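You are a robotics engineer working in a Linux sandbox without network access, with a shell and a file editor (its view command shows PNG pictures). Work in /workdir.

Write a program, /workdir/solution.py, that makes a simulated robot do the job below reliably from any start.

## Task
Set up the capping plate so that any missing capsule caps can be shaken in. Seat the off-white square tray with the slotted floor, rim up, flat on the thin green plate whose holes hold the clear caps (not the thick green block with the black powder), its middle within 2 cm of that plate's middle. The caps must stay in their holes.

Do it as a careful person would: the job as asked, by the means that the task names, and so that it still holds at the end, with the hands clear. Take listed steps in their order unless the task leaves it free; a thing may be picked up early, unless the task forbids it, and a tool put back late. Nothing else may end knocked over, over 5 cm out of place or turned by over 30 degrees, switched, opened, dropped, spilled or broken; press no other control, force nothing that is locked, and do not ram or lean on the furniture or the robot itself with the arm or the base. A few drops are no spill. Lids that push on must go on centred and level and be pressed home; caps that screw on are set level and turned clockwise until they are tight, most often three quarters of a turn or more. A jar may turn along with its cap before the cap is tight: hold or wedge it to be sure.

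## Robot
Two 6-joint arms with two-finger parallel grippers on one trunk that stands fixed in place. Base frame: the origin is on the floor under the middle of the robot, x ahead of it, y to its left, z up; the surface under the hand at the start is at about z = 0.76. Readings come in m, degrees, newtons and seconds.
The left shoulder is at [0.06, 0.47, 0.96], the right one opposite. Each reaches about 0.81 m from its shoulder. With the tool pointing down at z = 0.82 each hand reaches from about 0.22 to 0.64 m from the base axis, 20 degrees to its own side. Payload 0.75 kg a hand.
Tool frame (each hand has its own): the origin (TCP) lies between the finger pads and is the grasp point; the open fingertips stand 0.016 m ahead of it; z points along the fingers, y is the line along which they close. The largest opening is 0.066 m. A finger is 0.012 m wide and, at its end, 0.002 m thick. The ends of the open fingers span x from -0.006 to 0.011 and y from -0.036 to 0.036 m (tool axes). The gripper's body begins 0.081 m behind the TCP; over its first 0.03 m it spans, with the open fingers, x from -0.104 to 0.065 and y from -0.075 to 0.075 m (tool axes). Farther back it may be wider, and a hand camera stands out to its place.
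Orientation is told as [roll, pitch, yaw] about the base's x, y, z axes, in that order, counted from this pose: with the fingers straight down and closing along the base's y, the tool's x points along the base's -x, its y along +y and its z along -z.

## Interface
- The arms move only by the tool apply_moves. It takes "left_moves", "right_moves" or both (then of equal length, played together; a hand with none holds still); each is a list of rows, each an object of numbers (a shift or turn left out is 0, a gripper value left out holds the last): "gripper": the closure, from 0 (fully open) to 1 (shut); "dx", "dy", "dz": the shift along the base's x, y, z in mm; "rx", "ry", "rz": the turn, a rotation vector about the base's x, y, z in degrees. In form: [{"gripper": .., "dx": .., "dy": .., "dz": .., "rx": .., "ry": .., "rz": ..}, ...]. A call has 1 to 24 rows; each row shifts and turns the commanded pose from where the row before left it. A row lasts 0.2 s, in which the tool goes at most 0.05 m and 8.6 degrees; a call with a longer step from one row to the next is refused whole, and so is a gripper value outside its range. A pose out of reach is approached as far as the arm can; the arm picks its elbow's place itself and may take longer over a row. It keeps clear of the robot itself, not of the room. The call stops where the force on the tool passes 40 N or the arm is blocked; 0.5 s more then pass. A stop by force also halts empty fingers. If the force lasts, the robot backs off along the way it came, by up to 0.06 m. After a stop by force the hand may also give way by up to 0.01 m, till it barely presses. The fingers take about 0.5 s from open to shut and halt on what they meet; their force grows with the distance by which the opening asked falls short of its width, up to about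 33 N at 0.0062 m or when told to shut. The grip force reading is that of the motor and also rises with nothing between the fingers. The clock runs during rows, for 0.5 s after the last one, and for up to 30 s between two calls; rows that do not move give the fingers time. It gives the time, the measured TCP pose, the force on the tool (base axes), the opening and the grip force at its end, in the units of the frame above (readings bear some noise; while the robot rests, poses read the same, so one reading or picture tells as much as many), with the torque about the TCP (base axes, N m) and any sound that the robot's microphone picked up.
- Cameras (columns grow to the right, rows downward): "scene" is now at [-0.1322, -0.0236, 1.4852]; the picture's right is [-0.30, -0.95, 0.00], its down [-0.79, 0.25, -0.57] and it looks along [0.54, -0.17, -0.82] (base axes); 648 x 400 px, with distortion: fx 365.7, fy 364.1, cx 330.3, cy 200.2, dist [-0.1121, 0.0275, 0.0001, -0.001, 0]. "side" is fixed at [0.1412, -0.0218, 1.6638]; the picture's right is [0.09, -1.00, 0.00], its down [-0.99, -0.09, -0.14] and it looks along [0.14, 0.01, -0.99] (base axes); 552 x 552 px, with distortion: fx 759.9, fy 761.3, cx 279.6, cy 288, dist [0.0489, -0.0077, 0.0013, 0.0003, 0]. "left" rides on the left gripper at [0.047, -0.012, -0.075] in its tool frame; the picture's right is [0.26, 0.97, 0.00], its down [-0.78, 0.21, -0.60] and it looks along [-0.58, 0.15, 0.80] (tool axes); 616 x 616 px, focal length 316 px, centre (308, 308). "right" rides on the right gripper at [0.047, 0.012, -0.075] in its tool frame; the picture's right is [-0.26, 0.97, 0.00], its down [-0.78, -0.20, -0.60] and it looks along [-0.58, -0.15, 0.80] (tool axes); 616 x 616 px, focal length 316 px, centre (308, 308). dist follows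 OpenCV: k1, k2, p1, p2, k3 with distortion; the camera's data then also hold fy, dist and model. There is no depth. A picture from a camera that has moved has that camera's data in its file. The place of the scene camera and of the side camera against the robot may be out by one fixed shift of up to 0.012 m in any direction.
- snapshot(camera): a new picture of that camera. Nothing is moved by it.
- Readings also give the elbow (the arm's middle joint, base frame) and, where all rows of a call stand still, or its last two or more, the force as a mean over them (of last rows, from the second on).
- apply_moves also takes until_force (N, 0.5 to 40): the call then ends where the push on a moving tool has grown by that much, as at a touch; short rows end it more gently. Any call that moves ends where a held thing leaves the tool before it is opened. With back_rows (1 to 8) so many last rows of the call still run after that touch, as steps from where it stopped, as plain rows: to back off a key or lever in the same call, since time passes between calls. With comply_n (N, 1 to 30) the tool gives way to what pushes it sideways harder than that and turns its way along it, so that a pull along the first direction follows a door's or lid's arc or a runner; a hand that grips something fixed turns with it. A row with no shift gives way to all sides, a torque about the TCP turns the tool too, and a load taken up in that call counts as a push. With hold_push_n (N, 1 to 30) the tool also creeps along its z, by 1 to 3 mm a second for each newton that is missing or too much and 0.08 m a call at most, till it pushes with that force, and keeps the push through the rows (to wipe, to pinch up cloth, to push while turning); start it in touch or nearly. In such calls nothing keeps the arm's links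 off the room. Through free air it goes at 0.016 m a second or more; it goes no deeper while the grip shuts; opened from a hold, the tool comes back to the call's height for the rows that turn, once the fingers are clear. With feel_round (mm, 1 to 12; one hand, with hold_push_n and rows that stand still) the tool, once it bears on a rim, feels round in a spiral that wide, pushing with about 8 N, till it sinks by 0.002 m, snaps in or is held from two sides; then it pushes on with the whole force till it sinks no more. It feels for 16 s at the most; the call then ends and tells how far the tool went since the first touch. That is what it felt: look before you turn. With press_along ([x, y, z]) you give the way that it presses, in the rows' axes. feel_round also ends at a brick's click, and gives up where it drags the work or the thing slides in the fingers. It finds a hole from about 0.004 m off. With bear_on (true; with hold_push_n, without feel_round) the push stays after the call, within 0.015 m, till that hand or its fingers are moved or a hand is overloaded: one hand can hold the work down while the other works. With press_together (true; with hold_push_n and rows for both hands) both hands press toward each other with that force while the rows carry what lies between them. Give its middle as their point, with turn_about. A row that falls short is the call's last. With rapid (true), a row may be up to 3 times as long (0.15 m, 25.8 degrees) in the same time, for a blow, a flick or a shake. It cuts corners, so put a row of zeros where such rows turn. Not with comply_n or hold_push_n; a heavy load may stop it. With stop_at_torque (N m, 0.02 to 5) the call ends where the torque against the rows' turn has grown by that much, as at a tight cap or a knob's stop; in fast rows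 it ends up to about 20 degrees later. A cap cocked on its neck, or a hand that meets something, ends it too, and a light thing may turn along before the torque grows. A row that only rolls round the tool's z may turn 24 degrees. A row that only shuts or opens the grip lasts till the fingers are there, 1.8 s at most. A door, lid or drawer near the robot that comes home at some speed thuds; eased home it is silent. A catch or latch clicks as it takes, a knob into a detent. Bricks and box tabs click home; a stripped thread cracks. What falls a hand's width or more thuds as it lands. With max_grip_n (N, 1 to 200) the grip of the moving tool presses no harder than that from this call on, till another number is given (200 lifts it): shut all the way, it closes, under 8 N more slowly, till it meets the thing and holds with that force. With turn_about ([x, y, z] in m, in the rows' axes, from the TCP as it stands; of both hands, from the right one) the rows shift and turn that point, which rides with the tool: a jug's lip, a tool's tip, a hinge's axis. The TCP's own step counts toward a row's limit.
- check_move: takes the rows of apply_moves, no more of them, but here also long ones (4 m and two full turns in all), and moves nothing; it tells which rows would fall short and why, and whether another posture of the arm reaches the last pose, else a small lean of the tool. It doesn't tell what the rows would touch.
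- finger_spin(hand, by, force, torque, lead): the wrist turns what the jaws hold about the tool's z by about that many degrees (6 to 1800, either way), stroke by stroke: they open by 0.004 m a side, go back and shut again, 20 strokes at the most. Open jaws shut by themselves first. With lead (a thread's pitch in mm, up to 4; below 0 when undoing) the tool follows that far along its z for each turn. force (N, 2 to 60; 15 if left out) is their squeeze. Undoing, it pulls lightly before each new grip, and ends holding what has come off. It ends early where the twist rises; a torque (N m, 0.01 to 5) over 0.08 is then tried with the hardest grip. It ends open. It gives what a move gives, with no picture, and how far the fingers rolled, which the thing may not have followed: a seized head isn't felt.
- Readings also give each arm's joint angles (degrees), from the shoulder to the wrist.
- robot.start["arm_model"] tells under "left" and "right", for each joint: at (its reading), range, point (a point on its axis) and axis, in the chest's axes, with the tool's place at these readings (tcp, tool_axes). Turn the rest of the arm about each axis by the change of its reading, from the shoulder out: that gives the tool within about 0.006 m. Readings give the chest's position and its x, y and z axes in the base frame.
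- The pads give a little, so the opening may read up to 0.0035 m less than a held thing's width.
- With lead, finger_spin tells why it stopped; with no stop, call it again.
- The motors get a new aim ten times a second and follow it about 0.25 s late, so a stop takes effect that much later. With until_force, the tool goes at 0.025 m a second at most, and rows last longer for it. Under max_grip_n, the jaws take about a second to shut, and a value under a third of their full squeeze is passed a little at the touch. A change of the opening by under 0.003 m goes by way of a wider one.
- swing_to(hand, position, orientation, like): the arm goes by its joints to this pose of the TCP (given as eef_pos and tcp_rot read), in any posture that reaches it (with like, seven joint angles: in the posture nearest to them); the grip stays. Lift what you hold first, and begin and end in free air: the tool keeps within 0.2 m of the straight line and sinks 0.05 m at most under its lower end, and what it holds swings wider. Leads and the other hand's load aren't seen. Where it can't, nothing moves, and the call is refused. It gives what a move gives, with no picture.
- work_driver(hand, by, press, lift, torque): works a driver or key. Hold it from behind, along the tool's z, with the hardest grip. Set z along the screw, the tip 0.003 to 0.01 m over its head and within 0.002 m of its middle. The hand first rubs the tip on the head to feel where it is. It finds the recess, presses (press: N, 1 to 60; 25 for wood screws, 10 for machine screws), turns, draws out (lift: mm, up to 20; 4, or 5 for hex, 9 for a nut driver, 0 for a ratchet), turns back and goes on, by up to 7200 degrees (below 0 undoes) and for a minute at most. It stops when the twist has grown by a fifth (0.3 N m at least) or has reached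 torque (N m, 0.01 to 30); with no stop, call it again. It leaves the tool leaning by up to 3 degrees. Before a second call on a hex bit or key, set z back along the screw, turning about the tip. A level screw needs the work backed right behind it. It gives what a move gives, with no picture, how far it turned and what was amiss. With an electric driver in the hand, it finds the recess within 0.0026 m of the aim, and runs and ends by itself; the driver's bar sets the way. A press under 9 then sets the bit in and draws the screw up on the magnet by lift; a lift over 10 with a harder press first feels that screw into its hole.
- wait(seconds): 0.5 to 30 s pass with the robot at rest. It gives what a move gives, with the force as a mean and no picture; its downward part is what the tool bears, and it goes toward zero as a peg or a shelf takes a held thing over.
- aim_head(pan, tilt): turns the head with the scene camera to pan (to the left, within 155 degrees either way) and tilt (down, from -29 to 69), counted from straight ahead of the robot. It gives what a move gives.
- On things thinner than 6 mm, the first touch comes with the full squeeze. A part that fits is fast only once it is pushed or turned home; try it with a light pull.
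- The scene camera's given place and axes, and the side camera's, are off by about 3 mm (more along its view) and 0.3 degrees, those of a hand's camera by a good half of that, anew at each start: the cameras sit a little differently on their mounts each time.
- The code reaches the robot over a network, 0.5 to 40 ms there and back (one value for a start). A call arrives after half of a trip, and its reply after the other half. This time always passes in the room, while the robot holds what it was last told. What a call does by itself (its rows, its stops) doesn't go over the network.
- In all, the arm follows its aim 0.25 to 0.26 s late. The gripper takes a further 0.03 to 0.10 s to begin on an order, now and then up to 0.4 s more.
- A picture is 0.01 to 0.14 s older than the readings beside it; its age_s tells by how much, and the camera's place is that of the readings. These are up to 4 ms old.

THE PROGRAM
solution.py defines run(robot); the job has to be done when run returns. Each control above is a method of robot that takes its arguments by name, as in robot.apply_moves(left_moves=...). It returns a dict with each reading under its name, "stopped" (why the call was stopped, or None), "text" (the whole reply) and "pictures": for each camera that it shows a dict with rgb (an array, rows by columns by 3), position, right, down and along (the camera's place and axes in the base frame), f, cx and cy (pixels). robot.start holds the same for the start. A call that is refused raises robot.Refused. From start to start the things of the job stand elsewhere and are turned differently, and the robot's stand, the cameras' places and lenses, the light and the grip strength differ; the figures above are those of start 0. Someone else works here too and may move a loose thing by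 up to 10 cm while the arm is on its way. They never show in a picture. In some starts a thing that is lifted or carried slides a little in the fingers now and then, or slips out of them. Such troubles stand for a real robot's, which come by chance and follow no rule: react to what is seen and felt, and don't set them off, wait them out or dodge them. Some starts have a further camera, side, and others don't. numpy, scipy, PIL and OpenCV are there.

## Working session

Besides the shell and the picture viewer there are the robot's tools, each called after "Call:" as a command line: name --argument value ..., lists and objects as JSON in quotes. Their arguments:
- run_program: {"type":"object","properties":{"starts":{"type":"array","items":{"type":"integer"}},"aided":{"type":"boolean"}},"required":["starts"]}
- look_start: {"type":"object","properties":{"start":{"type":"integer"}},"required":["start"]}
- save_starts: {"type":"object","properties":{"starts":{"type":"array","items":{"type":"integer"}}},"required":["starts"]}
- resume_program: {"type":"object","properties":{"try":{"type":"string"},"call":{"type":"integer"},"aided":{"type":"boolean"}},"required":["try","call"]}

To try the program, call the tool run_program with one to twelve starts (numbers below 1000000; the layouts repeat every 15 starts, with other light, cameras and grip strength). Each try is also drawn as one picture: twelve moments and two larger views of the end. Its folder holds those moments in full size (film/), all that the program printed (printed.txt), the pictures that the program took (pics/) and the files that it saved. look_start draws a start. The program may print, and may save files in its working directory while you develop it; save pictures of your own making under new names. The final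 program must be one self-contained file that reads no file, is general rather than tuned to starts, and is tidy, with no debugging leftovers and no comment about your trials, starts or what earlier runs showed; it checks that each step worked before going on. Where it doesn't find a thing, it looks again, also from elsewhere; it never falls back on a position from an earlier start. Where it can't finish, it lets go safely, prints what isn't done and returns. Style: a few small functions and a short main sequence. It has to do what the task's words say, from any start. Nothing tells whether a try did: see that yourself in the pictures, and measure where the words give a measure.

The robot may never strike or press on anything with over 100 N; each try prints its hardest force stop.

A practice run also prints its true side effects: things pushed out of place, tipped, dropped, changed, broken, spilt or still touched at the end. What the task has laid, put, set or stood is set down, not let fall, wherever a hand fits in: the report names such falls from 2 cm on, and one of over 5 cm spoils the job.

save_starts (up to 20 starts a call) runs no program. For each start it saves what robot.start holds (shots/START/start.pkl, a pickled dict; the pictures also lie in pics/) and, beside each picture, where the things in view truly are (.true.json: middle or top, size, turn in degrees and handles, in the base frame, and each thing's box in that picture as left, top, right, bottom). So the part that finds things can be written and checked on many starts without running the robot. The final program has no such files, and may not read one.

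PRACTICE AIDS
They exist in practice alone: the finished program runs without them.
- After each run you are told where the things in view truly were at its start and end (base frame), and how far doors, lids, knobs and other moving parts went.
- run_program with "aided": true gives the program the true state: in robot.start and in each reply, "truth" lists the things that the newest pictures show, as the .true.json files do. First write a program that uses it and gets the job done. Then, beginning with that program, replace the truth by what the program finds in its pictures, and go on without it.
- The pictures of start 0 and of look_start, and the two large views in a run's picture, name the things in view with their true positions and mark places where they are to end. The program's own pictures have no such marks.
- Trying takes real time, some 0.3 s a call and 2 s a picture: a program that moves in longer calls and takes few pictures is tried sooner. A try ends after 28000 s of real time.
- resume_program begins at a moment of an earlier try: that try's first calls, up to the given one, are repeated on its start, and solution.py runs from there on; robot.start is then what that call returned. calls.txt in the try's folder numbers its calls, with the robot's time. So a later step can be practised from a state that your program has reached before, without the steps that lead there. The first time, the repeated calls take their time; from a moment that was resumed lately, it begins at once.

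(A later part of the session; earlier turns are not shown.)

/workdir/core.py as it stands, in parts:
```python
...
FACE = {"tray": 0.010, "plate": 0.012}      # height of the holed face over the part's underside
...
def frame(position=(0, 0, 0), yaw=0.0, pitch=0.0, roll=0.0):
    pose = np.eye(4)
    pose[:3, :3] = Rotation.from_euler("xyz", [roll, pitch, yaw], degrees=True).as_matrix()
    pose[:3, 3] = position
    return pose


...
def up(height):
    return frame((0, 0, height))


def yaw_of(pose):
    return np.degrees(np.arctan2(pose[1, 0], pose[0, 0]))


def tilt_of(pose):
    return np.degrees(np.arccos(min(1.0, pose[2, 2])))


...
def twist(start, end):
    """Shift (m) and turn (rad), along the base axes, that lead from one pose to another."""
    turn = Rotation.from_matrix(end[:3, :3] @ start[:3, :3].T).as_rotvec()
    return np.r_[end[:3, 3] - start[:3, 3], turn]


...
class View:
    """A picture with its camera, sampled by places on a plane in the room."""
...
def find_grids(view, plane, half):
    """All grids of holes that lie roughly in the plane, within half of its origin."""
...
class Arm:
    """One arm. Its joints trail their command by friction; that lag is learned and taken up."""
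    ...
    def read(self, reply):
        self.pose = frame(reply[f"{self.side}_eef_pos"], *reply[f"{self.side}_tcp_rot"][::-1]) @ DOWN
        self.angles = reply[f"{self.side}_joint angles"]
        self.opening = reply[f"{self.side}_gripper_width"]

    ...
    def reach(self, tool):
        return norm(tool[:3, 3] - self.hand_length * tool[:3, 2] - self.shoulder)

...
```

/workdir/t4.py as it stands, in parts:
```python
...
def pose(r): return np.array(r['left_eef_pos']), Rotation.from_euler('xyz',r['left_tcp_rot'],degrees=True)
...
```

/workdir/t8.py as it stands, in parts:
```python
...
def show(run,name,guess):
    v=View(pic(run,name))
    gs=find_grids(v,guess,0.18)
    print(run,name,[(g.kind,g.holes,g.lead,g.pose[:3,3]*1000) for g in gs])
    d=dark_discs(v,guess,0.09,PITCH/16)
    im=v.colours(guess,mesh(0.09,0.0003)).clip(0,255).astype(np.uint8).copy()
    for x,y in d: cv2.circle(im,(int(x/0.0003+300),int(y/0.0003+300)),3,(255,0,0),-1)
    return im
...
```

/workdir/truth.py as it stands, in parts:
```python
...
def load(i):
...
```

```bash
cd /workdir; cat > dbg.py <<'E'


# ================================================================ development wrapper
np.set_printoptions(precision=1, suppress=True, linewidth=200)
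_LOG=open('log.txt','w')
def _say(*a): print(*a,file=_LOG,flush=True)
class _Robot:
    def __init__(s, r): s.r=r; s.start=r.start; s.Refused=r.Refused; s.truth={}; s.caps=[]; s.n=0; s.t=0; s.last=r.start; s.note(r.start)
    def note(s, rep):
        T=rep.get('truth') or []
        for t in T:
            if t['name'] in ('capsule shaker tray','capping plate face'): s.truth[t['name'][:7]]=t
        caps=[t for t in T if t['name']=='capsule cap']
        if caps: s.caps=caps
        s.t=rep.get('t',s.t)
    def __getattr__(s, name):
        f=getattr(s.r,name)
        def g(**kw):
            rep=f(**kw); s.n+=1; s.note(rep)
            if name=='apply_moves':
                s.last=rep
                if rep['stopped']: _say('   STOP',s.n,rep['stopped']); print('STOP',s.n,rep['stopped'][:100])
                for l in rep['text'].split('\n'):
                    if not l.startswith(('t:','left','right','chest','head')) and not rep['stopped']: _say('   TEXT',s.n,l[:200])
            return rep
        return g
    def tr(s):
        if len(s.truth)<2: return ''
        t,p=s.truth['capsule'],s.truth['capping']
        return f"| T {t['centre']} t{t['tilt']} rel {(np.array(t['centre'])-p['top']-[0,0,0.014])*1000} y{(t['yaw']-p['yaw']+45)%90-45:.0f} P{p['top'][:2]} c{max([c['tilt'] for c in s.caps] or [-1])}"
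def _p(P): return 'None' if P is None else f"{P[:3,3]*1000} y{yaw_of(P):.1f} t{tilt_of(P):.1f}"
_R=None; _goal=[None]; _last=['']
_measure=measure
def measure(view,kind,guess):
    P=_measure(view,kind,guess)
    if kind=='plate' and P is not None: _goal[0]=P@up(FACE['tray'])
    extra=''
    if kind=='tray' and P is not None and _goal[0] is not None:
        o=inv(_goal[0])@P; extra=_last[0]=f"OFF {_goal[0][:3,:3]@o[:3,3]*1000} y{yaw_of(o):.1f} t{tilt_of(o):.1f}"
    _say(f"[{_R.n} {_R.t}] {kind}",extra or _p(P),_R.tr()); return P
_step=Arm.step
def _st(self,target,*a,**k):
    _step(self,target,*a,**k); e=twist(target,self.pose)
    _say(f"[{_R.n} {_R.t}]     step {self.side} {self.pose[:3,3]*1000} err {e[:3]*1000} {np.degrees(e[3:])} w{self.opening} r{self.reach(target):.3f} j{self.angles[6]:.0f}")
Arm.step=_st
def _wrap(name,show,owner=None,loud=False):
    f=getattr(owner,name) if owner else globals()[name]
    def g(*a,**k):
        r=f(*a,**k); line=f"[{_R.n} {_R.t}] {name} {show(a,r)} {_R.tr()}"; _say(line)
        if loud: print(line)
        return r
    if owner: setattr(owner,name,g)
    else: globals()[name]=g
_wrap('survey',lambda a,r:(_goal.__setitem__(0,None),_p(r[0].pose),_p(r[1]))[1:])
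_wrap('pick_up',lambda a,r:(a[0].side,'lean',a[1],a[0].opening,r.error[:3]*1000,np.degrees(r.error[3:])))
_wrap('set_down',lambda a,r:'',Load)
_wrap('carry',lambda a,r:_p(a[1]),Load)
_wrap('seat',lambda a,r:_last[0],loud=True)
_print=print
def print(*a): _print(*a); _say('PRINT',*a)
_run=run
def run(robot):
    global _R
    _R=_Robot(robot); _run(_R); _say('END',_R.n,_R.t,_R.tr())
E
cat core.py dbg.py > solution.py; python3 - <<'E'
from core import *; from truth import load
for i in range(15):
    s,th,_=load(i)
    for cam in ('scene','side'):
      if cam in s['pictures']:
        v=View(s['pictures'][cam])
        print(i,cam,[(g.kind,int(g.holes),int(g.lead),g.pose[:3,3].round(3).tolist()) for g in find_grids(v, frame((0.45, 0, 0.77)), 0.45) if g.pose[1,3]>0.25])
E
```

```text
0 scene []
0 side []
1 scene [('plate', 42, 3, [0.728, 0.362, 0.797])]
1 side []
2 scene []
2 side [(None, 74, 0, [0.769, 0.355, 0.787])]
3 scene []
3 side []
4 scene []
4 side []
5 scene []
5 side []
6 scene [(None, 57, 0, [0.666, 0.31, 0.798])]
6 side []
7 scene []
7 side []
8 scene []
8 side [('tray', 28, 0, [0.657, 0.27, 0.78])]
9 scene [('plate', 21, 0, [0.613, 0.262, 0.824])]
9 side []
10 scene [(None, 65, 1, [0.67, 0.36, 0.799])]
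10 side [(None, 51, 0, [0.657, 0.356, 0.789])]
11 scene [('tray', 28, 2, [0.674, 0.364, 0.795])]
11 side []
12 scene []
12 side []
13 scene [('plate', 36, 0, [0.646, 0.329, 0.806])]
13 side []
14 scene []
14 side []
```

Call:
run_program --starts '[4,0,1]' --aided true

```text
start 4: the program crashed; ended at 3 s after 1 calls; force stops 0; side effects: none; picture: runs/007_start4/film.png
truly, at the start (base frame, m): capsule shaker tray middle [0.381, 0.181, 0.774], turned -164.0 degrees; capping plate face top [0.35, -0.039, 0.772], turned -168.0 degrees; capsule cap middle [0.283, -0.006, 0.77], turned -90.0 degrees; capsule cap middle [0.335, -0.062, 0.77], turned -145.0 degrees; capsule cap middle [0.337, -0.009, 0.77], turned -11.0 degrees; capsule cap middle [0.334, 0.004, 0.77], turned 96.0 degrees; capsule cap middle [0.352, -0.019, 0.77], turned -141.0 degrees; capsule cap middle [0.332, 0.017, 0.77], turned 87.0 degrees; capsule cap middle [0.35, -0.006, 0.77], turned -173.0 degrees; capsule cap middle [0.347, 0.007, 0.77], turned -68.0 degrees; capsule cap middle [0.344, 0.02, 0.77], turned -129.0 degrees; capsule cap middle [0.365, -0.016, 0.77], turned -71.0 degrees; capsule cap middle [0.368, -0.029, 0.77], turned -81.0 degrees; capsule cap middle [0.363, -0.003, 0.77], turned 47.0 degrees; capping plate middle [0.35, -0.039, 0.766], turned -168.0 degrees; capsule cap middle [0.36, 0.01, 0.77], turned -58.0 degrees
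truly, at the end (base frame, m): capsule shaker tray middle [0.381, 0.181, 0.774], turned -164.0 degrees; capping plate face top [0.35, -0.039, 0.772], turned -168.0 degrees; capsule cap middle [0.381, -0.092, 0.77], turned -114.0 degrees; capsule cap middle [0.394, -0.09, 0.77], turned -69.0 degrees; capsule cap middle [0.407, -0.087, 0.77], turned 94.0 degrees; capsule cap middle [0.419, -0.084, 0.77], turned 125.0 degrees; capsule cap middle [0.404, -0.074, 0.77], turned -22.0 degrees; capsule cap middle [0.335, -0.062, 0.77], turned -145.0 degrees; capsule cap middle [0.417, -0.072, 0.77], turned 77.0 degrees; capsule cap middle [0.395, 0.03, 0.77], turned 112.0 degrees; capsule cap middle [0.383, 0.028, 0.77], turned 137.0 degrees; capsule cap middle [0.37, 0.025, 0.77], turned -76.0 degrees; capsule cap middle [0.357, 0.022, 0.77], turned 153.0 degrees; capping plate middle [0.35, -0.039, 0.766], turned -168.0 degrees; capsule cap middle [0.344, 0.02, 0.77], turned -129.0 degrees; capsule cap middle [0.332, 0.017, 0.77], turned 87.0 degrees
Traceback (most recent call last):
  File "solution.py", line 716, in run
    _R=_Robot(robot); _run(_R); _say('END',_R.n,_R.t,_R.tr())
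                      ~~~~^^^^
  File "solution.py", line 642, in run
    arm.park()
    ~~~~~~~~^^
  File "solution.py", line 381, in park
    self.move(frame((0.33, 0.32 * self.sign, TABLE + 0.24), 20 * self.sign) @ DOWN, within=0.03)
    ~~~~~~~~~^^^^^^^^^^^^^^^^^^^^^^^^^^^^^^^^^^^^^^^^^^^^^^^^^^^^^^^^^^^^^^^^^^^^^^^^^^^^^^^^^^^
  File "solution.py", line 366, in move
    self.step(target, stride)
    ~~~~~~~~~^^^^^^^^^^^^^^^^
  File "solution.py", line 696, in _st
    _say(f"[{_R.n} {_R.t}]     step {self.side} {self.pose[:3,3]*1000} err {e[:3]*1000} {np.degrees(e[3:])} w{self.opening} r{self.reach(target):.3f} j{self.angles[6]:.0f}")
    ~~~~^^^^^^^^^^^^^^^^^^^^^^^^^^^^^^^^^^^^^^^^^^^^^^^^^^^^^^^^^^^^^^^^^^^^^^^^^^^^^^^^^^^^^^^^^^^^^^^^^^^^^^^^^^^^^^^^^^^^^^^^^^^^^^^^^^^^^^^^^^^^^^^^^^^^^^^^^^^^^^^^^^^^^
  File "solution.py", line 658, in _say
    def _say(*a): print(*a,file=_LOG,flush=True)
                  ~~~~~^^^^^^^^^^^^^^^^^^^^^^^^^
TypeError: print() got an unexpected keyword argument 'file'

start 0: the program crashed; ended at 2 s after 1 calls; force stops 0; side effects: none; picture: runs/007_start0/film.png
truly, at the start (base frame, m): capsule shaker tray middle [0.377, 0.106, 0.774], turned 80.0 degrees; capping plate face top [0.323, -0.169, 0.772], turned 100.0 degrees; capsule cap middle [0.374, -0.193, 0.77], turned -167.0 degrees; capsule cap middle [0.363, -0.208, 0.77], turned 105.0 degrees; capsule cap middle [0.386, -0.191, 0.77], turned -167.0 degrees; capsule cap middle [0.358, -0.182, 0.77], turned -44.0 degrees; capsule cap middle [0.378, -0.218, 0.77], turned -132.0 degrees; capsule cap middle [0.365, -0.221, 0.77], turned -18.0 degrees; capsule cap middle [0.348, -0.197, 0.77], turned 25.0 degrees; capsule cap middle [0.35,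 -0.21, 0.77], turned 39.0 degrees; capsule cap middle [0.384, -0.178, 0.77], turned 62.0 degrees; capsule cap middle [0.346, -0.185, 0.77], turned -162.0 degrees; capsule cap middle [0.353, -0.223, 0.77], turned 141.0 degrees; capsule cap middle [0.369, -0.167, 0.77], turned -160.0 degrees; capsule cap middle [0.356, -0.17, 0.77], turned 96.0 degrees; capsule cap middle [0.382, -0.165, 0.77], turned 140.0 degrees
truly, at the end (base frame, m): capsule shaker tray middle [0.377, 0.106, 0.774], turned 80.0 degrees; capping plate face top [0.323, -0.169, 0.772], turned 100.0 degrees; capsule cap middle [0.374, -0.193, 0.77], turned -167.0 degrees; capsule cap middle [0.376, -0.206, 0.77], turned 79.0 degrees; capsule cap middle [0.361, -0.195, 0.77], turned 162.0 degrees; capsule cap middle [0.363, -0.208, 0.77], turned 105.0 degrees; capsule cap middle [0.371, -0.18, 0.77], turned -149.0 degrees; capsule cap middle [0.358, -0.182, 0.77], turned -44.0 degrees; capsule cap middle [0.378, -0.218, 0.77], turned -132.0 degrees; capsule cap middle [0.365, -0.221, 0.77], turned -18.0 degrees; capsule cap middle [0.35, -0.21, 0.77], turned 39.0 degrees; capsule cap middle [0.384, -0.178, 0.77], turned 62.0 degrees; capsule cap middle [0.391, -0.216, 0.77], turned 21.0 degrees; capsule cap middle [0.353, -0.223, 0.77], turned 141.0 degrees; capsule cap middle [0.369, -0.167, 0.77], turned -160.0 degrees; capsule cap middle [0.356, -0.17, 0.77], turned 96.0 degrees
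Traceback (most recent call last):
  File "solution.py", line 716, in run
    _R=_Robot(robot); _run(_R); _say('END',_R.n,_R.t,_R.tr())
                      ~~~~^^^^
  File "solution.py", line 642, in run
    arm.park()
    ~~~~~~~~^^
  File "solution.py", line 381, in park
    self.move(frame((0.33, 0.32 * self.sign, TABLE + 0.24), 20 * self.sign) @ DOWN, within=0.03)
    ~~~~~~~~~^^^^^^^^^^^^^^^^^^^^^^^^^^^^^^^^^^^^^^^^^^^^^^^^^^^^^^^^^^^^^^^^^^^^^^^^^^^^^^^^^^^
  File "solution.py", line 366, in move
    self.step(target, stride)
    ~~~~~~~~~^^^^^^^^^^^^^^^^
  File "solution.py", line 696, in _st
    _say(f"[{_R.n} {_R.t}]     step {self.side} {self.pose[:3,3]*1000} err {e[:3]*1000} {np.degrees(e[3:])} w{self.opening} r{self.reach(target):.3f} j{self.angles[6]:.0f}")
    ~~~~^^^^^^^^^^^^^^^^^^^^^^^^^^^^^^^^^^^^^^^^^^^^^^^^^^^^^^^^^^^^^^^^^^^^^^^^^^^^^^^^^^^^^^^^^^^^^^^^^^^^^^^^^^^^^^^^^^^^^^^^^^^^^^^^^^^^^^^^^^^^^^^^^^^^^^^^^^^^^^^^^^^^^
  File "solution.py", line 658, in _say
    def _say(*a): print(*a,file=_LOG,flush=True)
                  ~~~~~^^^^^^^^^^^^^^^^^^^^^^^^^
TypeError: print() got an unexpected keyword argument 'file'

start 1: the program crashed; ended at 3 s after 1 calls; force stops 0; side effects: none; picture: runs/007_start1/film.png
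truly, at the start (base frame, m): capsule shaker tray middle [0.428, 0.128, 0.774], turned 32.0 degrees; capping plate face top [0.425, -0.174, 0.772], turned -72.0 degrees; capsule cap middle [0.355, -0.149, 0.77], turned -127.0 degrees; capsule cap middle [0.364, -0.132, 0.77], turned 55.0 degrees; capsule cap middle [0.368, -0.145, 0.77], turned -94.0 degrees; capsule cap middle [0.376, -0.128, 0.77], turned 169.0 degrees; capsule cap middle [0.372, -0.157, 0.77], turned 20.0 degrees; capping plate middle [0.425, -0.174, 0.766], turned -72.0 degrees; middle plate middle [0.677, 0.136, 0.764], turned -91.0 degrees
truly, at the end (base frame, m): capsule shaker tray middle [0.428, 0.128, 0.774], turned 32.0 degrees; capping plate face top [0.425, -0.174, 0.772], turned -72.0 degrees; capsule cap middle [0.355, -0.149, 0.77], turned -127.0 degrees; capsule cap middle [0.364, -0.132, 0.77], turned 55.0 degrees; capsule cap middle [0.368, -0.145, 0.77], turned -94.0 degrees; capsule cap middle [0.376, -0.128, 0.77], turned 169.0 degrees; capsule cap middle [0.372, -0.157, 0.77], turned 20.0 degrees; capping plate middle [0.425, -0.174, 0.766], turned -72.0 degrees; sprung hole plate middle [0.71, 0.4, 0.793], slid to -0.0 (shut 0.0, open 0.014); powder guard frame middle [0.71, 0.4, 0.802], turned -90.0 degrees
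truly, parts that move: sprung hole plate slides from 0 (shut) to 14 (open) mm: -0 at the start, -0 to -0 on the way, -0 at the end
Traceback (most recent call last):
  File "solution.py", line 716, in run
    _R=_Robot(robot); _run(_R); _say('END',_R.n,_R.t,_R.tr())
                      ~~~~^^^^
  File "solution.py", line 642, in run
    arm.park()
    ~~~~~~~~^^
  File "solution.py", line 381, in park
    self.move(frame((0.33, 0.32 * self.sign, TABLE + 0.24), 20 * self.sign) @ DOWN, within=0.03)
    ~~~~~~~~~^^^^^^^^^^^^^^^^^^^^^^^^^^^^^^^^^^^^^^^^^^^^^^^^^^^^^^^^^^^^^^^^^^^^^^^^^^^^^^^^^^^
  File "solution.py", line 366, in move
    self.step(target, stride)
    ~~~~~~~~~^^^^^^^^^^^^^^^^
  File "solution.py", line 696, in _st
    _say(f"[{_R.n} {_R.t}]     step {self.side} {self.pose[:3,3]*1000} err {e[:3]*1000} {np.degrees(e[3:])} w{self.opening} r{self.reach(target):.3f} j{self.angles[6]:.0f}")
    ~~~~^^^^^^^^^^^^^^^^^^^^^^^^^^^^^^^^^^^^^^^^^^^^^^^^^^^^^^^^^^^^^^^^^^^^^^^^^^^^^^^^^^^^^^^^^^^^^^^^^^^^^^^^^^^^^^^^^^^^^^^^^^^^^^^^^^^^^^^^^^^^^^^^^^^^^^^^^^^^^^^^^^^^^
  File "solution.py", line 658, in _say
    def _say(*a): print(*a,file=_LOG,flush=True)
                  ~~~~~^^^^^^^^^^^^^^^^^^^^^^^^^
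TypeError: print() got an unexpected keyword argument 'file'
```

```bash
cd /workdir; sed -i 's/^def _say(\*a): print(/_print=print\ndef _say(*a): _print(/' dbg.py; python3 - <<'E'
s=open('dbg.py').read()
s=s.replace("_print=print\ndef print(","def print(")
open('dbg.py','w').write(s)
E
grep -n "_print" dbg.py; cat core.py dbg.py > solution.py
```

```text
4:np.set_printoptions(precision=1, suppress=True, linewidth=200)
6:_print=print
7:def _say(*a): _print(*a,file=_LOG,flush=True)
60:def print(*a): _print(*a); _say('PRINT',*a)
```

Call:
run_program --starts '[4,0,1]' --aided true

```text
start 4: the program ran to its end; ended at 301 s after 262 calls; force stops 1, the hardest at 40 N; side effects: none; picture: runs/008_start4/film.png
truly, at the start (base frame, m): capsule shaker tray middle [0.381, 0.181, 0.774], turned -164.0 degrees; capping plate face top [0.35, -0.039, 0.772], turned -168.0 degrees; capsule cap middle [0.283, -0.006, 0.77], turned -90.0 degrees; capsule cap middle [0.335, -0.062, 0.77], turned -145.0 degrees; capsule cap middle [0.337, -0.009, 0.77], turned -11.0 degrees; capsule cap middle [0.334, 0.004, 0.77], turned 96.0 degrees; capsule cap middle [0.352, -0.019, 0.77], turned -141.0 degrees; capsule cap middle [0.332, 0.017, 0.77], turned 87.0 degrees; capsule cap middle [0.35, -0.006, 0.77], turned -173.0 degrees; capsule cap middle [0.347, 0.007, 0.77], turned -68.0 degrees; capsule cap middle [0.344, 0.02, 0.77], turned -129.0 degrees; capsule cap middle [0.365, -0.016, 0.77], turned -71.0 degrees; capsule cap middle [0.368, -0.029, 0.77], turned -81.0 degrees; capsule cap middle [0.363, -0.003, 0.77], turned 47.0 degrees; capping plate middle [0.35, -0.039, 0.766], turned -168.0 degrees; capsule cap middle [0.36, 0.01, 0.77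], turned -58.0 degrees
truly, at the end (base frame, m): capsule shaker tray middle [0.355, -0.057, 0.788], turned -169.0 degrees; capping plate face top [0.356, -0.058, 0.772], turned -169.0 degrees; capsule cap middle [0.33, -0.096, 0.77], turned 112.0 degrees; capsule cap middle [0.343, -0.094, 0.77], turned -149.0 degrees; capsule cap middle [0.328, -0.084, 0.77], turned 70.0 degrees; capsule cap middle [0.34, -0.081, 0.77], turned -147.0 degrees; capsule cap middle [0.312, -0.073, 0.77], turned -4.0 degrees; capsule cap middle [0.325, -0.071, 0.77], turned 70.0 degrees; capsule cap middle [0.338, -0.068, 0.77], turned -134.0 degrees; capsule cap middle [0.351, -0.066, 0.77], turned -103.0 degrees; capsule cap middle [0.31, -0.061, 0.77], turned 15.0 degrees; capsule cap middle [0.363, -0.063, 0.77], turned 153.0 degrees; capsule cap middle [0.322, -0.058, 0.77], turned 66.0 degrees; capsule cap middle [0.335, -0.056, 0.77], turned -75.0 degrees; capsule cap middle [0.348, -0.053, 0.77], turned 88.0 degrees; capping plate middle [0.356, -0.058, 0.766], turned -169.0 degrees
truly, parts that move: sprung hole plate slides from 0 (shut) to 14 (open) mm: -0 at the start, -0 to -0 on the way, -0 at the end; pill box's Monday lid turns from 0 (shut) to 125 (open) degrees: -0 at the start, -0 to -0 on the way, -0 at the end
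Looking again: the tray has been moved
Looking again: the left hand can't see the tray
[67 78.4] seat OFF [  2.  -10.3   2.9] y-0.1 t1.0 | T [0.351, -0.05, 0.789] t1 rel [  3. -13.   3.] y0 P[0.348, -0.037] c3
[128 149.1] seat OFF [ 4.  -8.9  2.4] y0.2 t0.8 | T [0.351, -0.045, 0.788] t1 rel [0. 1. 2.] y0 P[0.351, -0.046] c13
STOP 215 stopped in row 1 (left hand): the force on the tool passed its limit at 40 N (the readings are from 
Looking again: the left hand was stopped: stopped in row 1 (left hand): the force on the tool passed its limit at 40 N (the readings are from after the stop); the commanded pose is now the measured one
[261 295.1] seat OFF [ 2.  -6.7  3. ] y0.7 t1.2 | T [0.355, -0.057, 0.788] t1 rel [-1.  1.  2.] y0 P[0.356, -0.058] c7
The tray is seated on the capping plate.

start 0: the program ran to its end; ended at 300 s after 236 calls; force stops 0; side effects: none; picture: runs/008_start0/film.png
truly, at the start (base frame, m): capsule shaker tray middle [0.377, 0.106, 0.774], turned 80.0 degrees; capping plate face top [0.323, -0.169, 0.772], turned 100.0 degrees; capsule cap middle [0.374, -0.193, 0.77], turned -167.0 degrees; capsule cap middle [0.363, -0.208, 0.77], turned 105.0 degrees; capsule cap middle [0.386, -0.191, 0.77], turned -167.0 degrees; capsule cap middle [0.358, -0.182, 0.77], turned -44.0 degrees; capsule cap middle [0.378, -0.218, 0.77], turned -132.0 degrees; capsule cap middle [0.365, -0.221, 0.77], turned -18.0 degrees; capsule cap middle [0.348, -0.197, 0.77], turned 25.0 degrees; capsule cap middle [0.35, -0.21, 0.77], turned 39.0 degrees; capsule cap middle [0.384, -0.178, 0.77], turned 62.0 degrees; capsule cap middle [0.346, -0.185, 0.77], turned -162.0 degrees; capsule cap middle [0.353, -0.223, 0.77], turned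 141.0 degrees; capsule cap middle [0.369, -0.167, 0.77], turned -160.0 degrees; capsule cap middle [0.356, -0.17, 0.77], turned 96.0 degrees; capsule cap middle [0.382, -0.165, 0.77], turned 140.0 degrees
truly, at the end (base frame, m): capsule shaker tray middle [0.322, -0.162, 0.786], turned 101.0 degrees; capping plate face top [0.322, -0.162, 0.772], turned 101.0 degrees; capsule cap middle [0.327, -0.221, 0.77], turned -41.0 degrees; capsule cap middle [0.301, -0.226, 0.77], turned -41.0 degrees; capsule cap middle [0.312, -0.21, 0.77], turned -125.0 degrees; capsule cap middle [0.322, -0.195, 0.77], turned 25.0 degrees; capsule cap middle [0.335, -0.193, 0.77], turned -34.0 degrees; capsule cap middle [0.271, -0.205, 0.77], turned -165.0 degrees; capsule cap middle [0.319, -0.182, 0.77], turned -42.0 degrees; capsule cap middle [0.276, -0.164, 0.77], turned -179.0 degrees; capping plate middle [0.322, -0.162, 0.766], turned 101.0 degrees; capsule cap middle [0.366, -0.147, 0.77], turned 3.0 degrees; capsule cap middle [0.256, -0.128, 0.77], turned -94.0 degrees; capsule cap middle [0.279, -0.111, 0.77], turned 127.0 degrees; capsule cap middle [0.267, -0.113, 0.77], turned 176.0 degrees; capsule cap middle [0.254, -0.115, 0.77], turned 139.0 degrees
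truly, parts that move: sprung hole plate slides from 0 (shut) to 14 (open) mm: -0 at the start, -0 to -0 on the way, -0 at the end
Looking again: the right hand can't see the tray
[91 123.2] seat OFF [ 1.5 -1.2 -3.1] y-0.2 t1.0 | T [0.324, -0.17, 0.786] t0 rel [ 1. -1.  0.] y0 P[0.323, -0.169] c10
Looking again: the right hand can't see the tray
[150 195.1] seat OFF [-1.1  6.9 -0.1] y0.8 t0.6 | T [0.322, -0.163, 0.786] t0 rel [0. 0. 0.] y1 P[0.322, -0.163] c7
Looking again: the right hand can't see the tray
STOP 181 stopped in row 3 (right hand): the held thing left the tool; the commanded pose is now the measured 
Looking again: the right hand was stopped: stopped in row 3 (right hand): the held thing left the tool; the commanded pose is now the measured one
Looking again: the right hand can't see the tray
[235 294.7] seat OFF [-0.6  1.1  0.7] y0.2 t0.6 | T [0.322, -0.162, 0.786] t0 rel [0. 0. 0.] y0 P[0.322, -0.162] c7
The tray is seated on the capping plate.

start 1: the program ran to its end; ended at 112 s after 83 calls; force stops 0; side effects: none; picture: runs/008_start1/film.png
truly, at the start (base frame, m): capsule shaker tray middle [0.428, 0.128, 0.774], turned 32.0 degrees; capping plate face top [0.425, -0.174, 0.772], turned -72.0 degrees; capsule cap middle [0.355, -0.149, 0.77], turned -127.0 degrees; capsule cap middle [0.364, -0.132, 0.77], turned 55.0 degrees; capsule cap middle [0.368, -0.145, 0.77], turned -94.0 degrees; capsule cap middle [0.376, -0.128, 0.77], turned 169.0 degrees; capsule cap middle [0.372, -0.157, 0.77], turned 20.0 degrees; capping plate middle [0.425, -0.174, 0.766], turned -72.0 degrees; middle plate middle [0.677, 0.136, 0.764], turned -91.0 degrees
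truly, at the end (base frame, m): capsule shaker tray middle [0.426, -0.175, 0.786], turned 18.0 degrees; capping plate face top [0.425, -0.174, 0.772], turned -72.0 degrees; capping plate middle [0.425, -0.174, 0.766], turned -72.0 degrees; capsule cap middle [0.352, -0.136, 0.77], turned -151.0 degrees; kitchen scale tare button middle [0.65, -0.469, 0.779], slid to -0.0 (shut 0.0, open 0.002); sprung hole plate middle [0.71, 0.4, 0.793], slid to -0.0 (shut 0.0, open 0.014); powder guard frame middle [0.71, 0.4, 0.802], turned -90.0 degrees
truly, parts that move: sprung hole plate slides from 0 (shut) to 14 (open) mm: -0 at the start, -0 to -0 on the way, -0 at the end; kitchen scale tare button slides from 0 (shut) to 2 (open) mm: -0 at the start, -0 to -0 on the way, -0 at the end
[82 106.7] seat OFF [ 1.3 -1.4 -2.2] y-0.1 t0.1 | T [0.426, -0.175, 0.786] t0 rel [ 1. -1.  0.] y0 P[0.425, -0.174] c7
The tray is seated on the capping plate.
```

```bash
cd /workdir; ls runs/008_start4; sed -n 1,125p runs/008_start4/log.txt | cut -c1-170
```

```text
calls.txt
film
film.png
log.txt
pics
printed.txt
solution.py
[1 3.5]     step right [ 330.  -318.9 1001.6] err [0.  1.1 1.6] [0.  0.6 0.2] w0.066 r0.391 j49
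[2 5.4]     step left [328.9 318.6 997.8] err [-1.1 -1.4 -2.2] [ 0.5  0.7 -0.3] w0.0662 r0.391 j49
[4 6.5] survey ('[387.9 178.3 776.2] y-164.1 t0.3', '[361.1 -41.8 772. ] y-168.3 t0.0') | T [0.381, 0.181, 0.774] t0 rel [ 31. 220. -12.] y4 P[0.35, -0.039] c0
[6 10.1]     step left [368.3 256.4 878.3] err [-3.6  4.4  1.3] [ 0.2 -0.2  0.2] w0.0662 r0.398 j51
[7 10.1] tray [377.8 179.8 769.6] y18.6 t3.6 | T [0.381, 0.181, 0.774] t0 rel [ 31. 220. -12.] y4 P[0.35, -0.039] c0
[8 11.8]     step left [360.7 251.3 835.5] err [ 3.9 -2.   5.7] [-0.5 -0.9 -0.1] w0.0662 r0.377 j50
[9 12.9]     step left [357.7 251.4 827.9] err [ 0.9 -1.9 -1.9] [-0.1 -0.2  0.1] w0.0662 r0.377 j50
[10 12.9] tray [348.2 266.6 768.2] y19.5 t3.6 | T [0.352, 0.266, 0.774] t0 rel [  2. 305. -12.] y5 P[0.35, -0.039] c0
PRINT Looking again: the tray has been moved
[12 16.4]     step left [355.4 253.9 882.8] err [-1.5  2.8 -4.5] [ 0.4  0.3 -0.4] w0.028 r0.393 j51
[13 18.5]     step left [ 329.4  320.1 1000.8] err [-0.6  0.1  0.8] [-0.1  0.7  0.2] w0.028 r0.391 j49
[15 19.5] survey ('[359.1 263.5 775.9] y-163.7 t0.3', '[361.1 -41.7 772. ] y-168.3 t0.0') | T [0.352, 0.266, 0.774] t0 rel [  2. 305. -12.] y5 P[0.35, -0.039] c0
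[17 23.4]     step left [345.5 336.  880.9] err [ 3.4 -1.6  3.9] [ 0.  -0.1 -0.5] w0.066 r0.333 j41
[18 23.4] tray None | T [0.352, 0.266, 0.774] t0 rel [  2. 305. -12.] y5 P[0.35, -0.039] c0
[19 23.4] tray None | T [0.352, 0.266, 0.774] t0 rel [  2. 305. -12.] y5 P[0.35, -0.039] c0
PRINT Looking again: the left hand can't see the tray
[20 25.6]     step left [ 337.3  315.5 1002.5] err [ 7.3 -4.5  2.5] [-0.5 -0.5  0.8] w0.066 r0.391 j50
[22 26.6] survey ('[359.4 263.6 775.5] y-163.7 t0.4', '[361.1 -41.7 772. ] y-168.3 t0.0') | T [0.352, 0.266, 0.774] t0 rel [  2. 305. -12.] y5 P[0.35, -0.039] c0
[24 30.3]     step left [343.6 335.9 876. ] err [ 1.5 -1.7 -1. ] [-0.1 -0.3  0.1] w0.066 r0.333 j42
[25 30.3] tray [349.3 263.3 769.5] y19.2 t3.5 | T [0.352, 0.266, 0.774] t0 rel [  2. 305. -12.] y5 P[0.35, -0.039] c0
[26 32.2]     step left [327.3 337.4 828.8] err [ 0.5  0.3 -0.1] [ 0.4  0.1 -0.2] w0.066 r0.308 j40
[27 32.2] tray [353.4 266.8 768.9] y19.8 t2.8 | T [0.352, 0.266, 0.774] t0 rel [  2. 305. -12.] y5 P[0.35, -0.039] c0
[28 33.6]     step left [331.  340.6 831.9] err [1.6 0.7 3.4] [-0.2 -0.7 -0.1] w0.066 r0.307 j41
[29 34.7]     step left [328.9 340.  827.6] err [-0.5  0.1 -0.9] [-0.2 -0.2  0.4] w0.066 r0.307 j41
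[30 34.7] tray [353.5 266.9 769. ] y19.7 t2.8 | T [0.352, 0.266, 0.774] t0 rel [  2. 305. -12.] y5 P[0.35, -0.039] c0
[32 37.6]     step left [328.9 339.7 801.2] err [-0.1  0.9  0.4] [-0.  -0.  -0.2] w0.0281 r0.303 j40
[33 38.9]     step left [328.4 337.2 788. ] err [-0.3 -1.1 -0.8] [-0.  -0.  -0.4] w0.0281 r0.302 j40
[34 40.0] pick_up ('left', 'lean', 0, 0.0024, array([-13.3,   0.4,  -3.2]), array([-1.9,  1.7,  3.5])) | T [0.352, 0.263, 0.774] t0 rel [  2. 302. -12.] y4 P[0.35, -0.039
[35 41.5]     step left [324.8 338.  819.3] err [-3.2  0.9 -4. ] [0.4 0.3 0.1] w0.0024 r0.307 j42
[36 42.6]     step left [327.5 336.4 823.6] err [-0.5 -0.7  0.3] [ 0.2  0.2 -0. ] w0.0024 r0.307 j42
[36 42.6] carry [363.1 265.6 770. ] y16.3 t0.0 | T [0.353, 0.264, 0.809] t1 rel [  3. 303.  23.] y4 P[0.35, -0.039] c0
[37 44.0]     step left [328.  301.  821.3] err [-0.2  0.4 -2.2] [ 0.1  0.2 -0.3] w0.0024 r0.325 j46
[38 45.3]     step left [328.5 267.4 823.7] err [-0.4  2.7  0.2] [-0.1  0.   0.4] w0.0024 r0.346 j51
[39 46.8]     step left [330.2 229.  822. ] err [ 0.6  0.2 -1.4] [ 0.4  0.3 -0.2] w0.0024 r0.369 j55
[40 48.1]     step left [331.3 194.  823.1] err [ 1.   1.  -0.3] [-0.1 -0.3 -0. ] w0.0024 r0.394 j59
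[41 49.4]     step left [331.7 155.5 823.2] err [ 0.7 -1.6 -0.1] [ 0.1  0.2 -0.2] w0.0024 r0.421 j62
[42 50.7]     step left [331.5 120.9 822.7] err [-0.2 -0.3 -0.6] [ 0.2 -0.1  0.3] w0.0024 r0.449 j65
[42 50.7] carry [361.1  48.3 772. ] y11.7 t0.0 | T [0.352, 0.044, 0.806] t2 rel [ 2. 83. 20.] y1 P[0.35, -0.039] c0
[44 56.8]     step right [ 311.2 -145.4  978.1] err [-4.1 -6.   3.4] [0.9 1.4 0.5] w0.066 r0.389 j-23
[45 56.8] plate [353.2 -47.7 761.9] y17.2 t4.7 | T [0.352, 0.042, 0.806] t2 rel [ 2. 81. 20.] y1 P[0.35, -0.039] c0
[46 58.4]     step left [331.6  91.9 821.8] err [ 0.   0.9 -1.1] [-0.1 -0.1 -0.3] w0.0024 r0.473 j67
[47 59.8]     step left [331.2  61.6 822.8] err [-0.5  0.5 -0.3] [ 0.3  0.1 -0. ] w0.0024 r0.497 j70
[48 61.1]     step left [333.   31.5 822.2] err [ 1.3  0.3 -1.1] [0.2 0.1 0.2] w0.0024 r0.522 j71
[48 61.1] carry [361.1 -41.7 772. ] y11.7 t0.0 | T [0.354, -0.046, 0.804] t2 rel [ 4. -7. 18.] y1 P[0.35, -0.039] c0
[49 61.1] tray OFF [ 3.9 -4.8 18.5] y1.6 t2.1 | T [0.354, -0.046, 0.804] t2 rel [ 4. -7. 18.] y1 P[0.35, -0.039] c0
[50 62.8]     step left [328.9  42.1 806.7] err [ -1.5   3.2 -12.9] [0.9 0.8 0.2] w0.0024 r0.510 j68
[51 62.8] tray OFF [-3.1  3.4  3.4] y0.1 t0.9 | T [0.347, -0.036, 0.79] t1 rel [-1.  1.  4.] y0 P[0.348, -0.037] c3
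[52 64.3]     step left [333.5  36.7 812.1] err [ 1.9 -2.5  1.2] [-0.5 -0.2  0.2] w0.0024 r0.511 j68
[53 64.3] tray OFF [ 1.8 -1.4 10.6] y0.3 t0.4 | T [0.352, -0.042, 0.797] t1 rel [ 4. -6. 11.] y0 P[0.348, -0.036] c3
[54 65.8]     step left [332.4  38.3 811.3] err [ 0.8 -0.5  0.1] [-0.  -0.  -0.5] w0.0024 r0.510 j68
[55 65.8] tray OFF [-0.1 -0.5  9.4] y-0.5 t0.0 | T [0.35, -0.04, 0.795] t0 rel [ 2. -4.  9.] y-1 P[0.348, -0.036] c3
[56 67.2]     step left [329.3  41.2 805. ] err [-1.8  2.2 -1.3] [ 0.6  0.4 -0.1] w0.0024 r0.509 j68
[57 67.2] tray OFF [-2.5  2.4  2.4] y-0.1 t0.3 | T [0.347, -0.037, 0.789] t0 rel [-1. -1.  3.] y0 P[0.348, -0.036] c3
[58 68.7]     step left [331.6  38.1 811.7] err [-0.  -1.   0.6] [-0.1  0.1 -0.2] w0.0024 r0.512 j68
[59 68.7] tray OFF [-0.4 -0.6  9.2] y-0.2 t0.2 | T [0.35, -0.04, 0.796] t0 rel [ 2. -4. 10.] y0 P[0.348, -0.036] c3
[60 70.1]     step left [330.3  40.1 805.3] err [-0.6  1.  -1.1] [ 0. -0. -0.] w0.0024 r0.510 j68
[61 70.1] tray OFF [-1.5  1.2  3.1] y-0.1 t0.2 | T [0.348, -0.038, 0.79] t0 rel [ 0. -2.  4.] y0 P[0.348, -0.036] c3
[62 71.5]     step left [330.5  39.9 805.3] err [-0.7  1.   3.4] [0.2 0.  0.1] w0.0024 r0.509 j68
[63 71.5] tray OFF [-1.1  1.   3.3] y-0.0 t0.1 | T [0.349, -0.038, 0.79] t0 rel [ 1. -2.  4.] y0 P[0.348, -0.036] c3
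[65 74.9]     step left [335.1  32.8 866.2] err [ 3.7 -5.6  1.6] [-0.3 -0.1 -0.1] w0.0273 r0.518 j69
[66 78.4]     step left [ 337.4  315.1 1020.1] err [ 7.4 -4.9 20.1] [-2.2 -1.2 -0.3] w0.0273 r0.391 j48
[67 78.4] tray OFF [  2.  -10.3   2.9] y-0.1 t1.0 | T [0.351, -0.05, 0.789] t1 rel [  3. -13.   3.] y0 P[0.348, -0.037] c3
[67 78.4] seat OFF [  2.  -10.3   2.9] y-0.1 t1.0 | T [0.351, -0.05, 0.789] t1 rel [  3. -13.   3.] y0 P[0.348, -0.037] c3
PRINT [67 78.4] seat OFF [  2.  -10.3   2.9] y-0.1 t1.0 | T [0.351, -0.05, 0.789] t1 rel [  3. -13.   3.] y0 P[0.348, -0.037] c3
[68 83.8]     step right [ 330.2 -325.2  992. ] err [ 0.2 -5.2 -8. ] [-0.5  2.4 -0.1] w0.066 r0.391 j48
[70 84.8] survey ('[356.4 -51.6 791.3] y-168.6 t0.5', '[361.1 -41.7 772. ] y-168.3 t0.0') | T [0.351, -0.05, 0.789] t1 rel [  3. -13.   3.] y0 P[0.348, -0.037] c3
[72 90.3]     step left [358.8  23.3 872.1] err [ 2.4  3.  -4.9] [0.6 0.2 0.2] w0.066 r0.551 j68
[73 90.3] tray [347.2 -45.9 785.7] y12.9 t3.9 | T [0.351, -0.05, 0.789] t1 rel [  3. -13.   3.] y0 P[0.348, -0.037] c3
[74 92.1]     step left [327.9  34.7 834.9] err [ -6.7   6.8 -13. ] [ 1.9  1.3 -0. ] w0.066 r0.533 j68
[75 93.2]     step left [334.1  23.5 849.8] err [-0.5 -4.4  1.9] [-0.4  0.  -0. ] w0.066 r0.533 j68
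[76 94.3]     step left [334.   27.5 848.5] err [-0.6 -0.4  0.6] [-0.  -0.1 -0.1] w0.066 r0.533 j68
[77 94.3] tray [349.4 -45.  785.2] y13.2 t4.0 | T [0.351, -0.05, 0.789] t1 rel [  3. -13.   3.] y0 P[0.348, -0.037] c5
[78 95.7]     step left [336.9  28.2 844.7] err [ 0.3 -0.5 -2.7] [ 0.2  0.3 -0.1] w0.066 r0.533 j68
[79 96.8]     step left [337.1  27.5 846.4] err [ 0.5 -1.2 -1. ] [ 0.   0.  -0.1] w0.066 r0.533 j68
[80 96.8] tray [349.4 -44.9 785.6] y13.2 t3.9 | T [0.351, -0.05, 0.789] t1 rel [  3. -13.   3.] y0 P[0.348, -0.037] c5
[82 99.8]     step left [332.8  29.1 821. ] err [-1.8  0.7  1. ] [-0.3  0.1 -0.1] w0.0282 r0.529 j68
[83 101.3]     step left [332.3  30.7 805.3] err [-1.5  2.4 -2.7] [ 0.5  0.2 -0. ] w0.028 r0.527 j68
[84 102.4]     step left [334.7  27.4 810.5] err [ 0.9 -0.9  2.5] [-0.3 -0.3  0.1] w0.0279 r0.527 j68
[85 103.5]     step left [332.9  28.9 807.8] err [-0.9  0.6 -0.2] [-0.  0.  0.] w0.0279 r0.527 j68
[86 104.6] pick_up ('left', 'lean', 0, 0.0026, array([-22.7,   8.1,   3.4]), array([-1. ,  3.9,  1.8])) | T [0.351, -0.049, 0.788] t1 rel [  3. -13.   2.] y0 P[0.348, -0.
[87 105.9]     step left [332.6  28.8 826.1] err [ 0.1  0.1 -3.7] [ 0.5  0.4 -0.1] w0.0026 r0.529 j68
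[87 105.9] carry [371.2 -53.2 770. ] y11.4 t0.0 | T [0.351, -0.049, 0.806] t2 rel [  3. -13.  20.] y-1 P[0.348, -0.036] c9
[88 107.2]     step left [330.1  58.4 834.7] err [ 1.  -4.2  7.4] [-0.5 -0.2 -0.3] w0.0026 r0.499 j66
[89 108.3]     step left [328.6  65.5 819.6] err [-0.5  2.9 -7.7] [0.7 0.3 0.1] w0.0026 r0.499 j66
[90 109.5]     step left [330.6  62.1 827.5] err [ 1.5 -0.5  0.2] [ 0.1 -0.   0.1] w0.0026 r0.499 j66
[91 110.8]     step left [326.6  93.7 834.2] err [ 1.  -2.8  5.6] [-0.4 -0.2  0.1] w0.0026 r0.469 j64
[92 112.0]     step left [324.6  98.4 828.4] err [-1.   1.9 -0.2] [-0.2  0.1 -0.1] w0.0026 r0.469 j63
[93 113.3]     step left [322.7 127.2 835.6] err [ 0.7 -3.1  5.8] [-0.5 -0.4  0.2] w0.0026 r0.439 j62
[94 114.4]     step left [321.1 130.7 827.6] err [-0.9  0.4 -2.2] [ 0.   0.  -0.1] w0.0026 r0.439 j61
[94 114.4] carry [361.1  48.3 772. ] y11.7 t0.0 | T [0.339, 0.054, 0.81] t1 rel [-9. 90. 24.] y-1 P[0.348, -0.036] c7
[97 121.9]     step right [ 354.2 -145.7  975.4] err [2.7 3.5 0.7] [1.  2.4 0.7] w0.066 r0.418 j-57
[98 121.9] plate [347.3 -46.8 758.4] y17.0 t4.3 | T [0.338, 0.055, 0.807] t2 rel [-10.  91.  21.] y-1 P[0.348, -0.036] c7
[99 123.5]     step left [319.7 103.3 826.4] err [-1.7  2.7 -1.9] [0.1 0.2 0.2] w0.0026 r0.462 j64
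[100 124.8]     step left [321.7  69.6 828. ] err [-0.  -0.8 -1.1] [0.1 0.2 0.1] w0.0026 r0.487 j66
[101 126.2]     step left [322.6  41.4 828.1] err [ 0.6  1.1 -1.7] [ 0.3 -0.1 -0.3] w0.0026 r0.512 j69
[101 126.2] carry [361.1 -41.7 772. ] y11.7 t0.0 | T [0.341, -0.037, 0.809] t2 rel [-7. -1. 23.] y-1 P[0.348, -0.036] c9
[102 126.2] tray OFF [-8.2  0.1 22.5] y-0.2 t2.0 | T [0.341, -0.037, 0.809] t2 rel [-7. -1. 23.] y-1 P[0.348, -0.036] c9
[103 127.8]     step left [328.4  43.1 818.6] err [-0.1  0.9 -1.8] [0.3 0.2 0. ] w0.0026 r0.507 j68
[104 127.8] tray OFF [-2.   1.6 15. ] y-0.1 t0.5 | T [0.346, -0.035, 0.801] t0 rel [-2.  1. 15.] y-1 P[0.348, -0.036] c9
[105 129.3]     step left [327.4  42.7 810. ] err [-1.5  0.8 -1.8] [0.3 0.3 0.3] w0.0026 r0.506 j68
[106 129.3] tray OFF [-2.  1.  7.] y0.2 t0.3 | T [0.346, -0.035, 0.793] t0 rel [-2.  1.  7.] y0 P[0.348, -0.036] c9
[107 130.8]     step left [332.7  38.7 814. ] err [ 3.5 -3.5  2.6] [-0.6 -0.7  0.1] w0.0026 r0.506 j68
[108 130.8] tray OFF [ 3.  -3.2 13.2] y0.1 t1.0 | T [0.351, -0.04, 0.799] t1 rel [ 3. -4. 13.] y-1 P[0.348, -0.036] c9
[109 132.2]     step left [328.9  45.1 817.4] err [-0.9  2.3 -2.8] [ 0.6  0.5 -0.2] w0.0026 r0.507 j68
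[110 132.2] tray OFF [-1.6  3.2 13.7] y-0.2 t0.6 | T [0.347, -0.033, 0.8] t1 rel [-1.  3. 14.] y-1 P[0.348, -0.036] c9
[111 133.7]     step left [326.6  45.  810.9] err [-2.3  2.6 -0.9] [ 0.6  0.6 -0.2] w0.0026 r0.506 j68
[112 133.7] tray OFF [-4.   3.   6.6] y-0.3 t1.1 | T [0.344, -0.033, 0.793] t1 rel [-4.  3.  7.] y-1 P[0.348, -0.036] c9
[113 135.1]     step left [329.1  41.7 811.2] err [-0.4 -0.7 -0.5] [-0.1  0.   0. ] w0.0026 r0.506 j68
[114 135.1] tray OFF [-1.2 -0.2  8.7] y0.1 t0.1 | T [0.347, -0.037, 0.795] t1 rel [-1. -1.  9.] y-1 P[0.348, -0.036] c9
[115 136.6]     step left [330.   41.1 806.6] err [ 0.4 -1.   0.3] [-0.3 -0.5 -0.3] w0.0026 r0.506 j68
[116 136.6] tray OFF [-0.2 -1.3  4.8] y-0.4 t0.6 | T [0.348, -0.038, 0.791] t1 rel [ 0. -2.  5.] y-1 P[0.348, -0.036] c9
[117 138.0]     step left [330.2  40.8 806.3] err [ 0.7 -1.4  3.8] [-0.6 -0.2  0.1] w0.0026 r0.505 j68
[118 138.0] tray OFF [ 0.  -1.4  4.8] y-0.3 t0.8 | T [0.348, -0.038, 0.791] t1 rel [ 0. -2.  5.] y-1 P[0.348, -0.036] c9
[119 139.4]     step left [330.1  41.5 805.9] err [ 0.6 -0.4  3.3] [-0.3 -0.   0.3] w0.0026 r0.506 j69
[120 139.4] tray OFF [ 0.6 -0.4  4.1] y0.3 t0.8 | T [0.348, -0.037, 0.79] t1 rel [ 0. -1.  4.] y0 P[0.348, -0.036] c9
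[121 140.8]     step left [330.1  41.5 805.7] err [ 0.7 -0.4  3. ] [-0.3 -0.3 -0.1] w0.0026 r0.507 j69
[122 140.8] tray OFF [ 0.2 -0.8  4.1] y-0.2 t0.8 | T [0.348, -0.037, 0.79] t1 rel [ 0. -1.  4.] y-1 P[0.348, -0.036] c9
[123 142.2]     step left [330.   41.6 805.5] err [ 0.6 -0.6  2.9] [-0.2 -0.   0.1] w0.0026 r0.507 j70
[124 142.2] tray OFF [ 0.6 -0.7  4. ] y0.1 t0.7 | T [0.348, -0.037, 0.79] t1 rel [ 0. -1.  4.] y0 P[0.348, -0.036] c9
[126 145.6]     step left [332.2  37.4 864.4] err [ 2.4 -4.9  3. ] [-0.5 -0.6  0.1] w0.0275 r0.516 j71
[127 149.1]     step left [ 336.4  310.9 1017.9] err [ 6.4 -9.1 17.9] [-2.  -0.7 -0.2] w0.0275 r0.391 j49
[128 149.1] tray OFF [ 4.  -8.9  2.4] y0.2 t0.8 | T [0.351, -0.045, 0.788] t1 rel [0. 1. 2.] y0 P[0.351, -0.046] c13
[128 149.1] seat OFF [ 4.  -8.9  2.4] y0.2 t0.8 | T [0.351, -0.045, 0.788] t1 rel [0. 1. 2.] y0 P[0.351, -0.046] c13
PRINT [128 149.1] seat OFF [ 4.  -8.9  2.4] y0.2 t0.8 | T [0.351, -0.045, 0.788] t1 rel [0. 1. 2.] y0 P[0.351, -0.046] c13
[130 155.8]     step right [ 333.1 -320.2  993. ] err [ 3.1 -0.2 -7. ] [-1.9  1.3  0.2] w0.066 r0.391 j49
```

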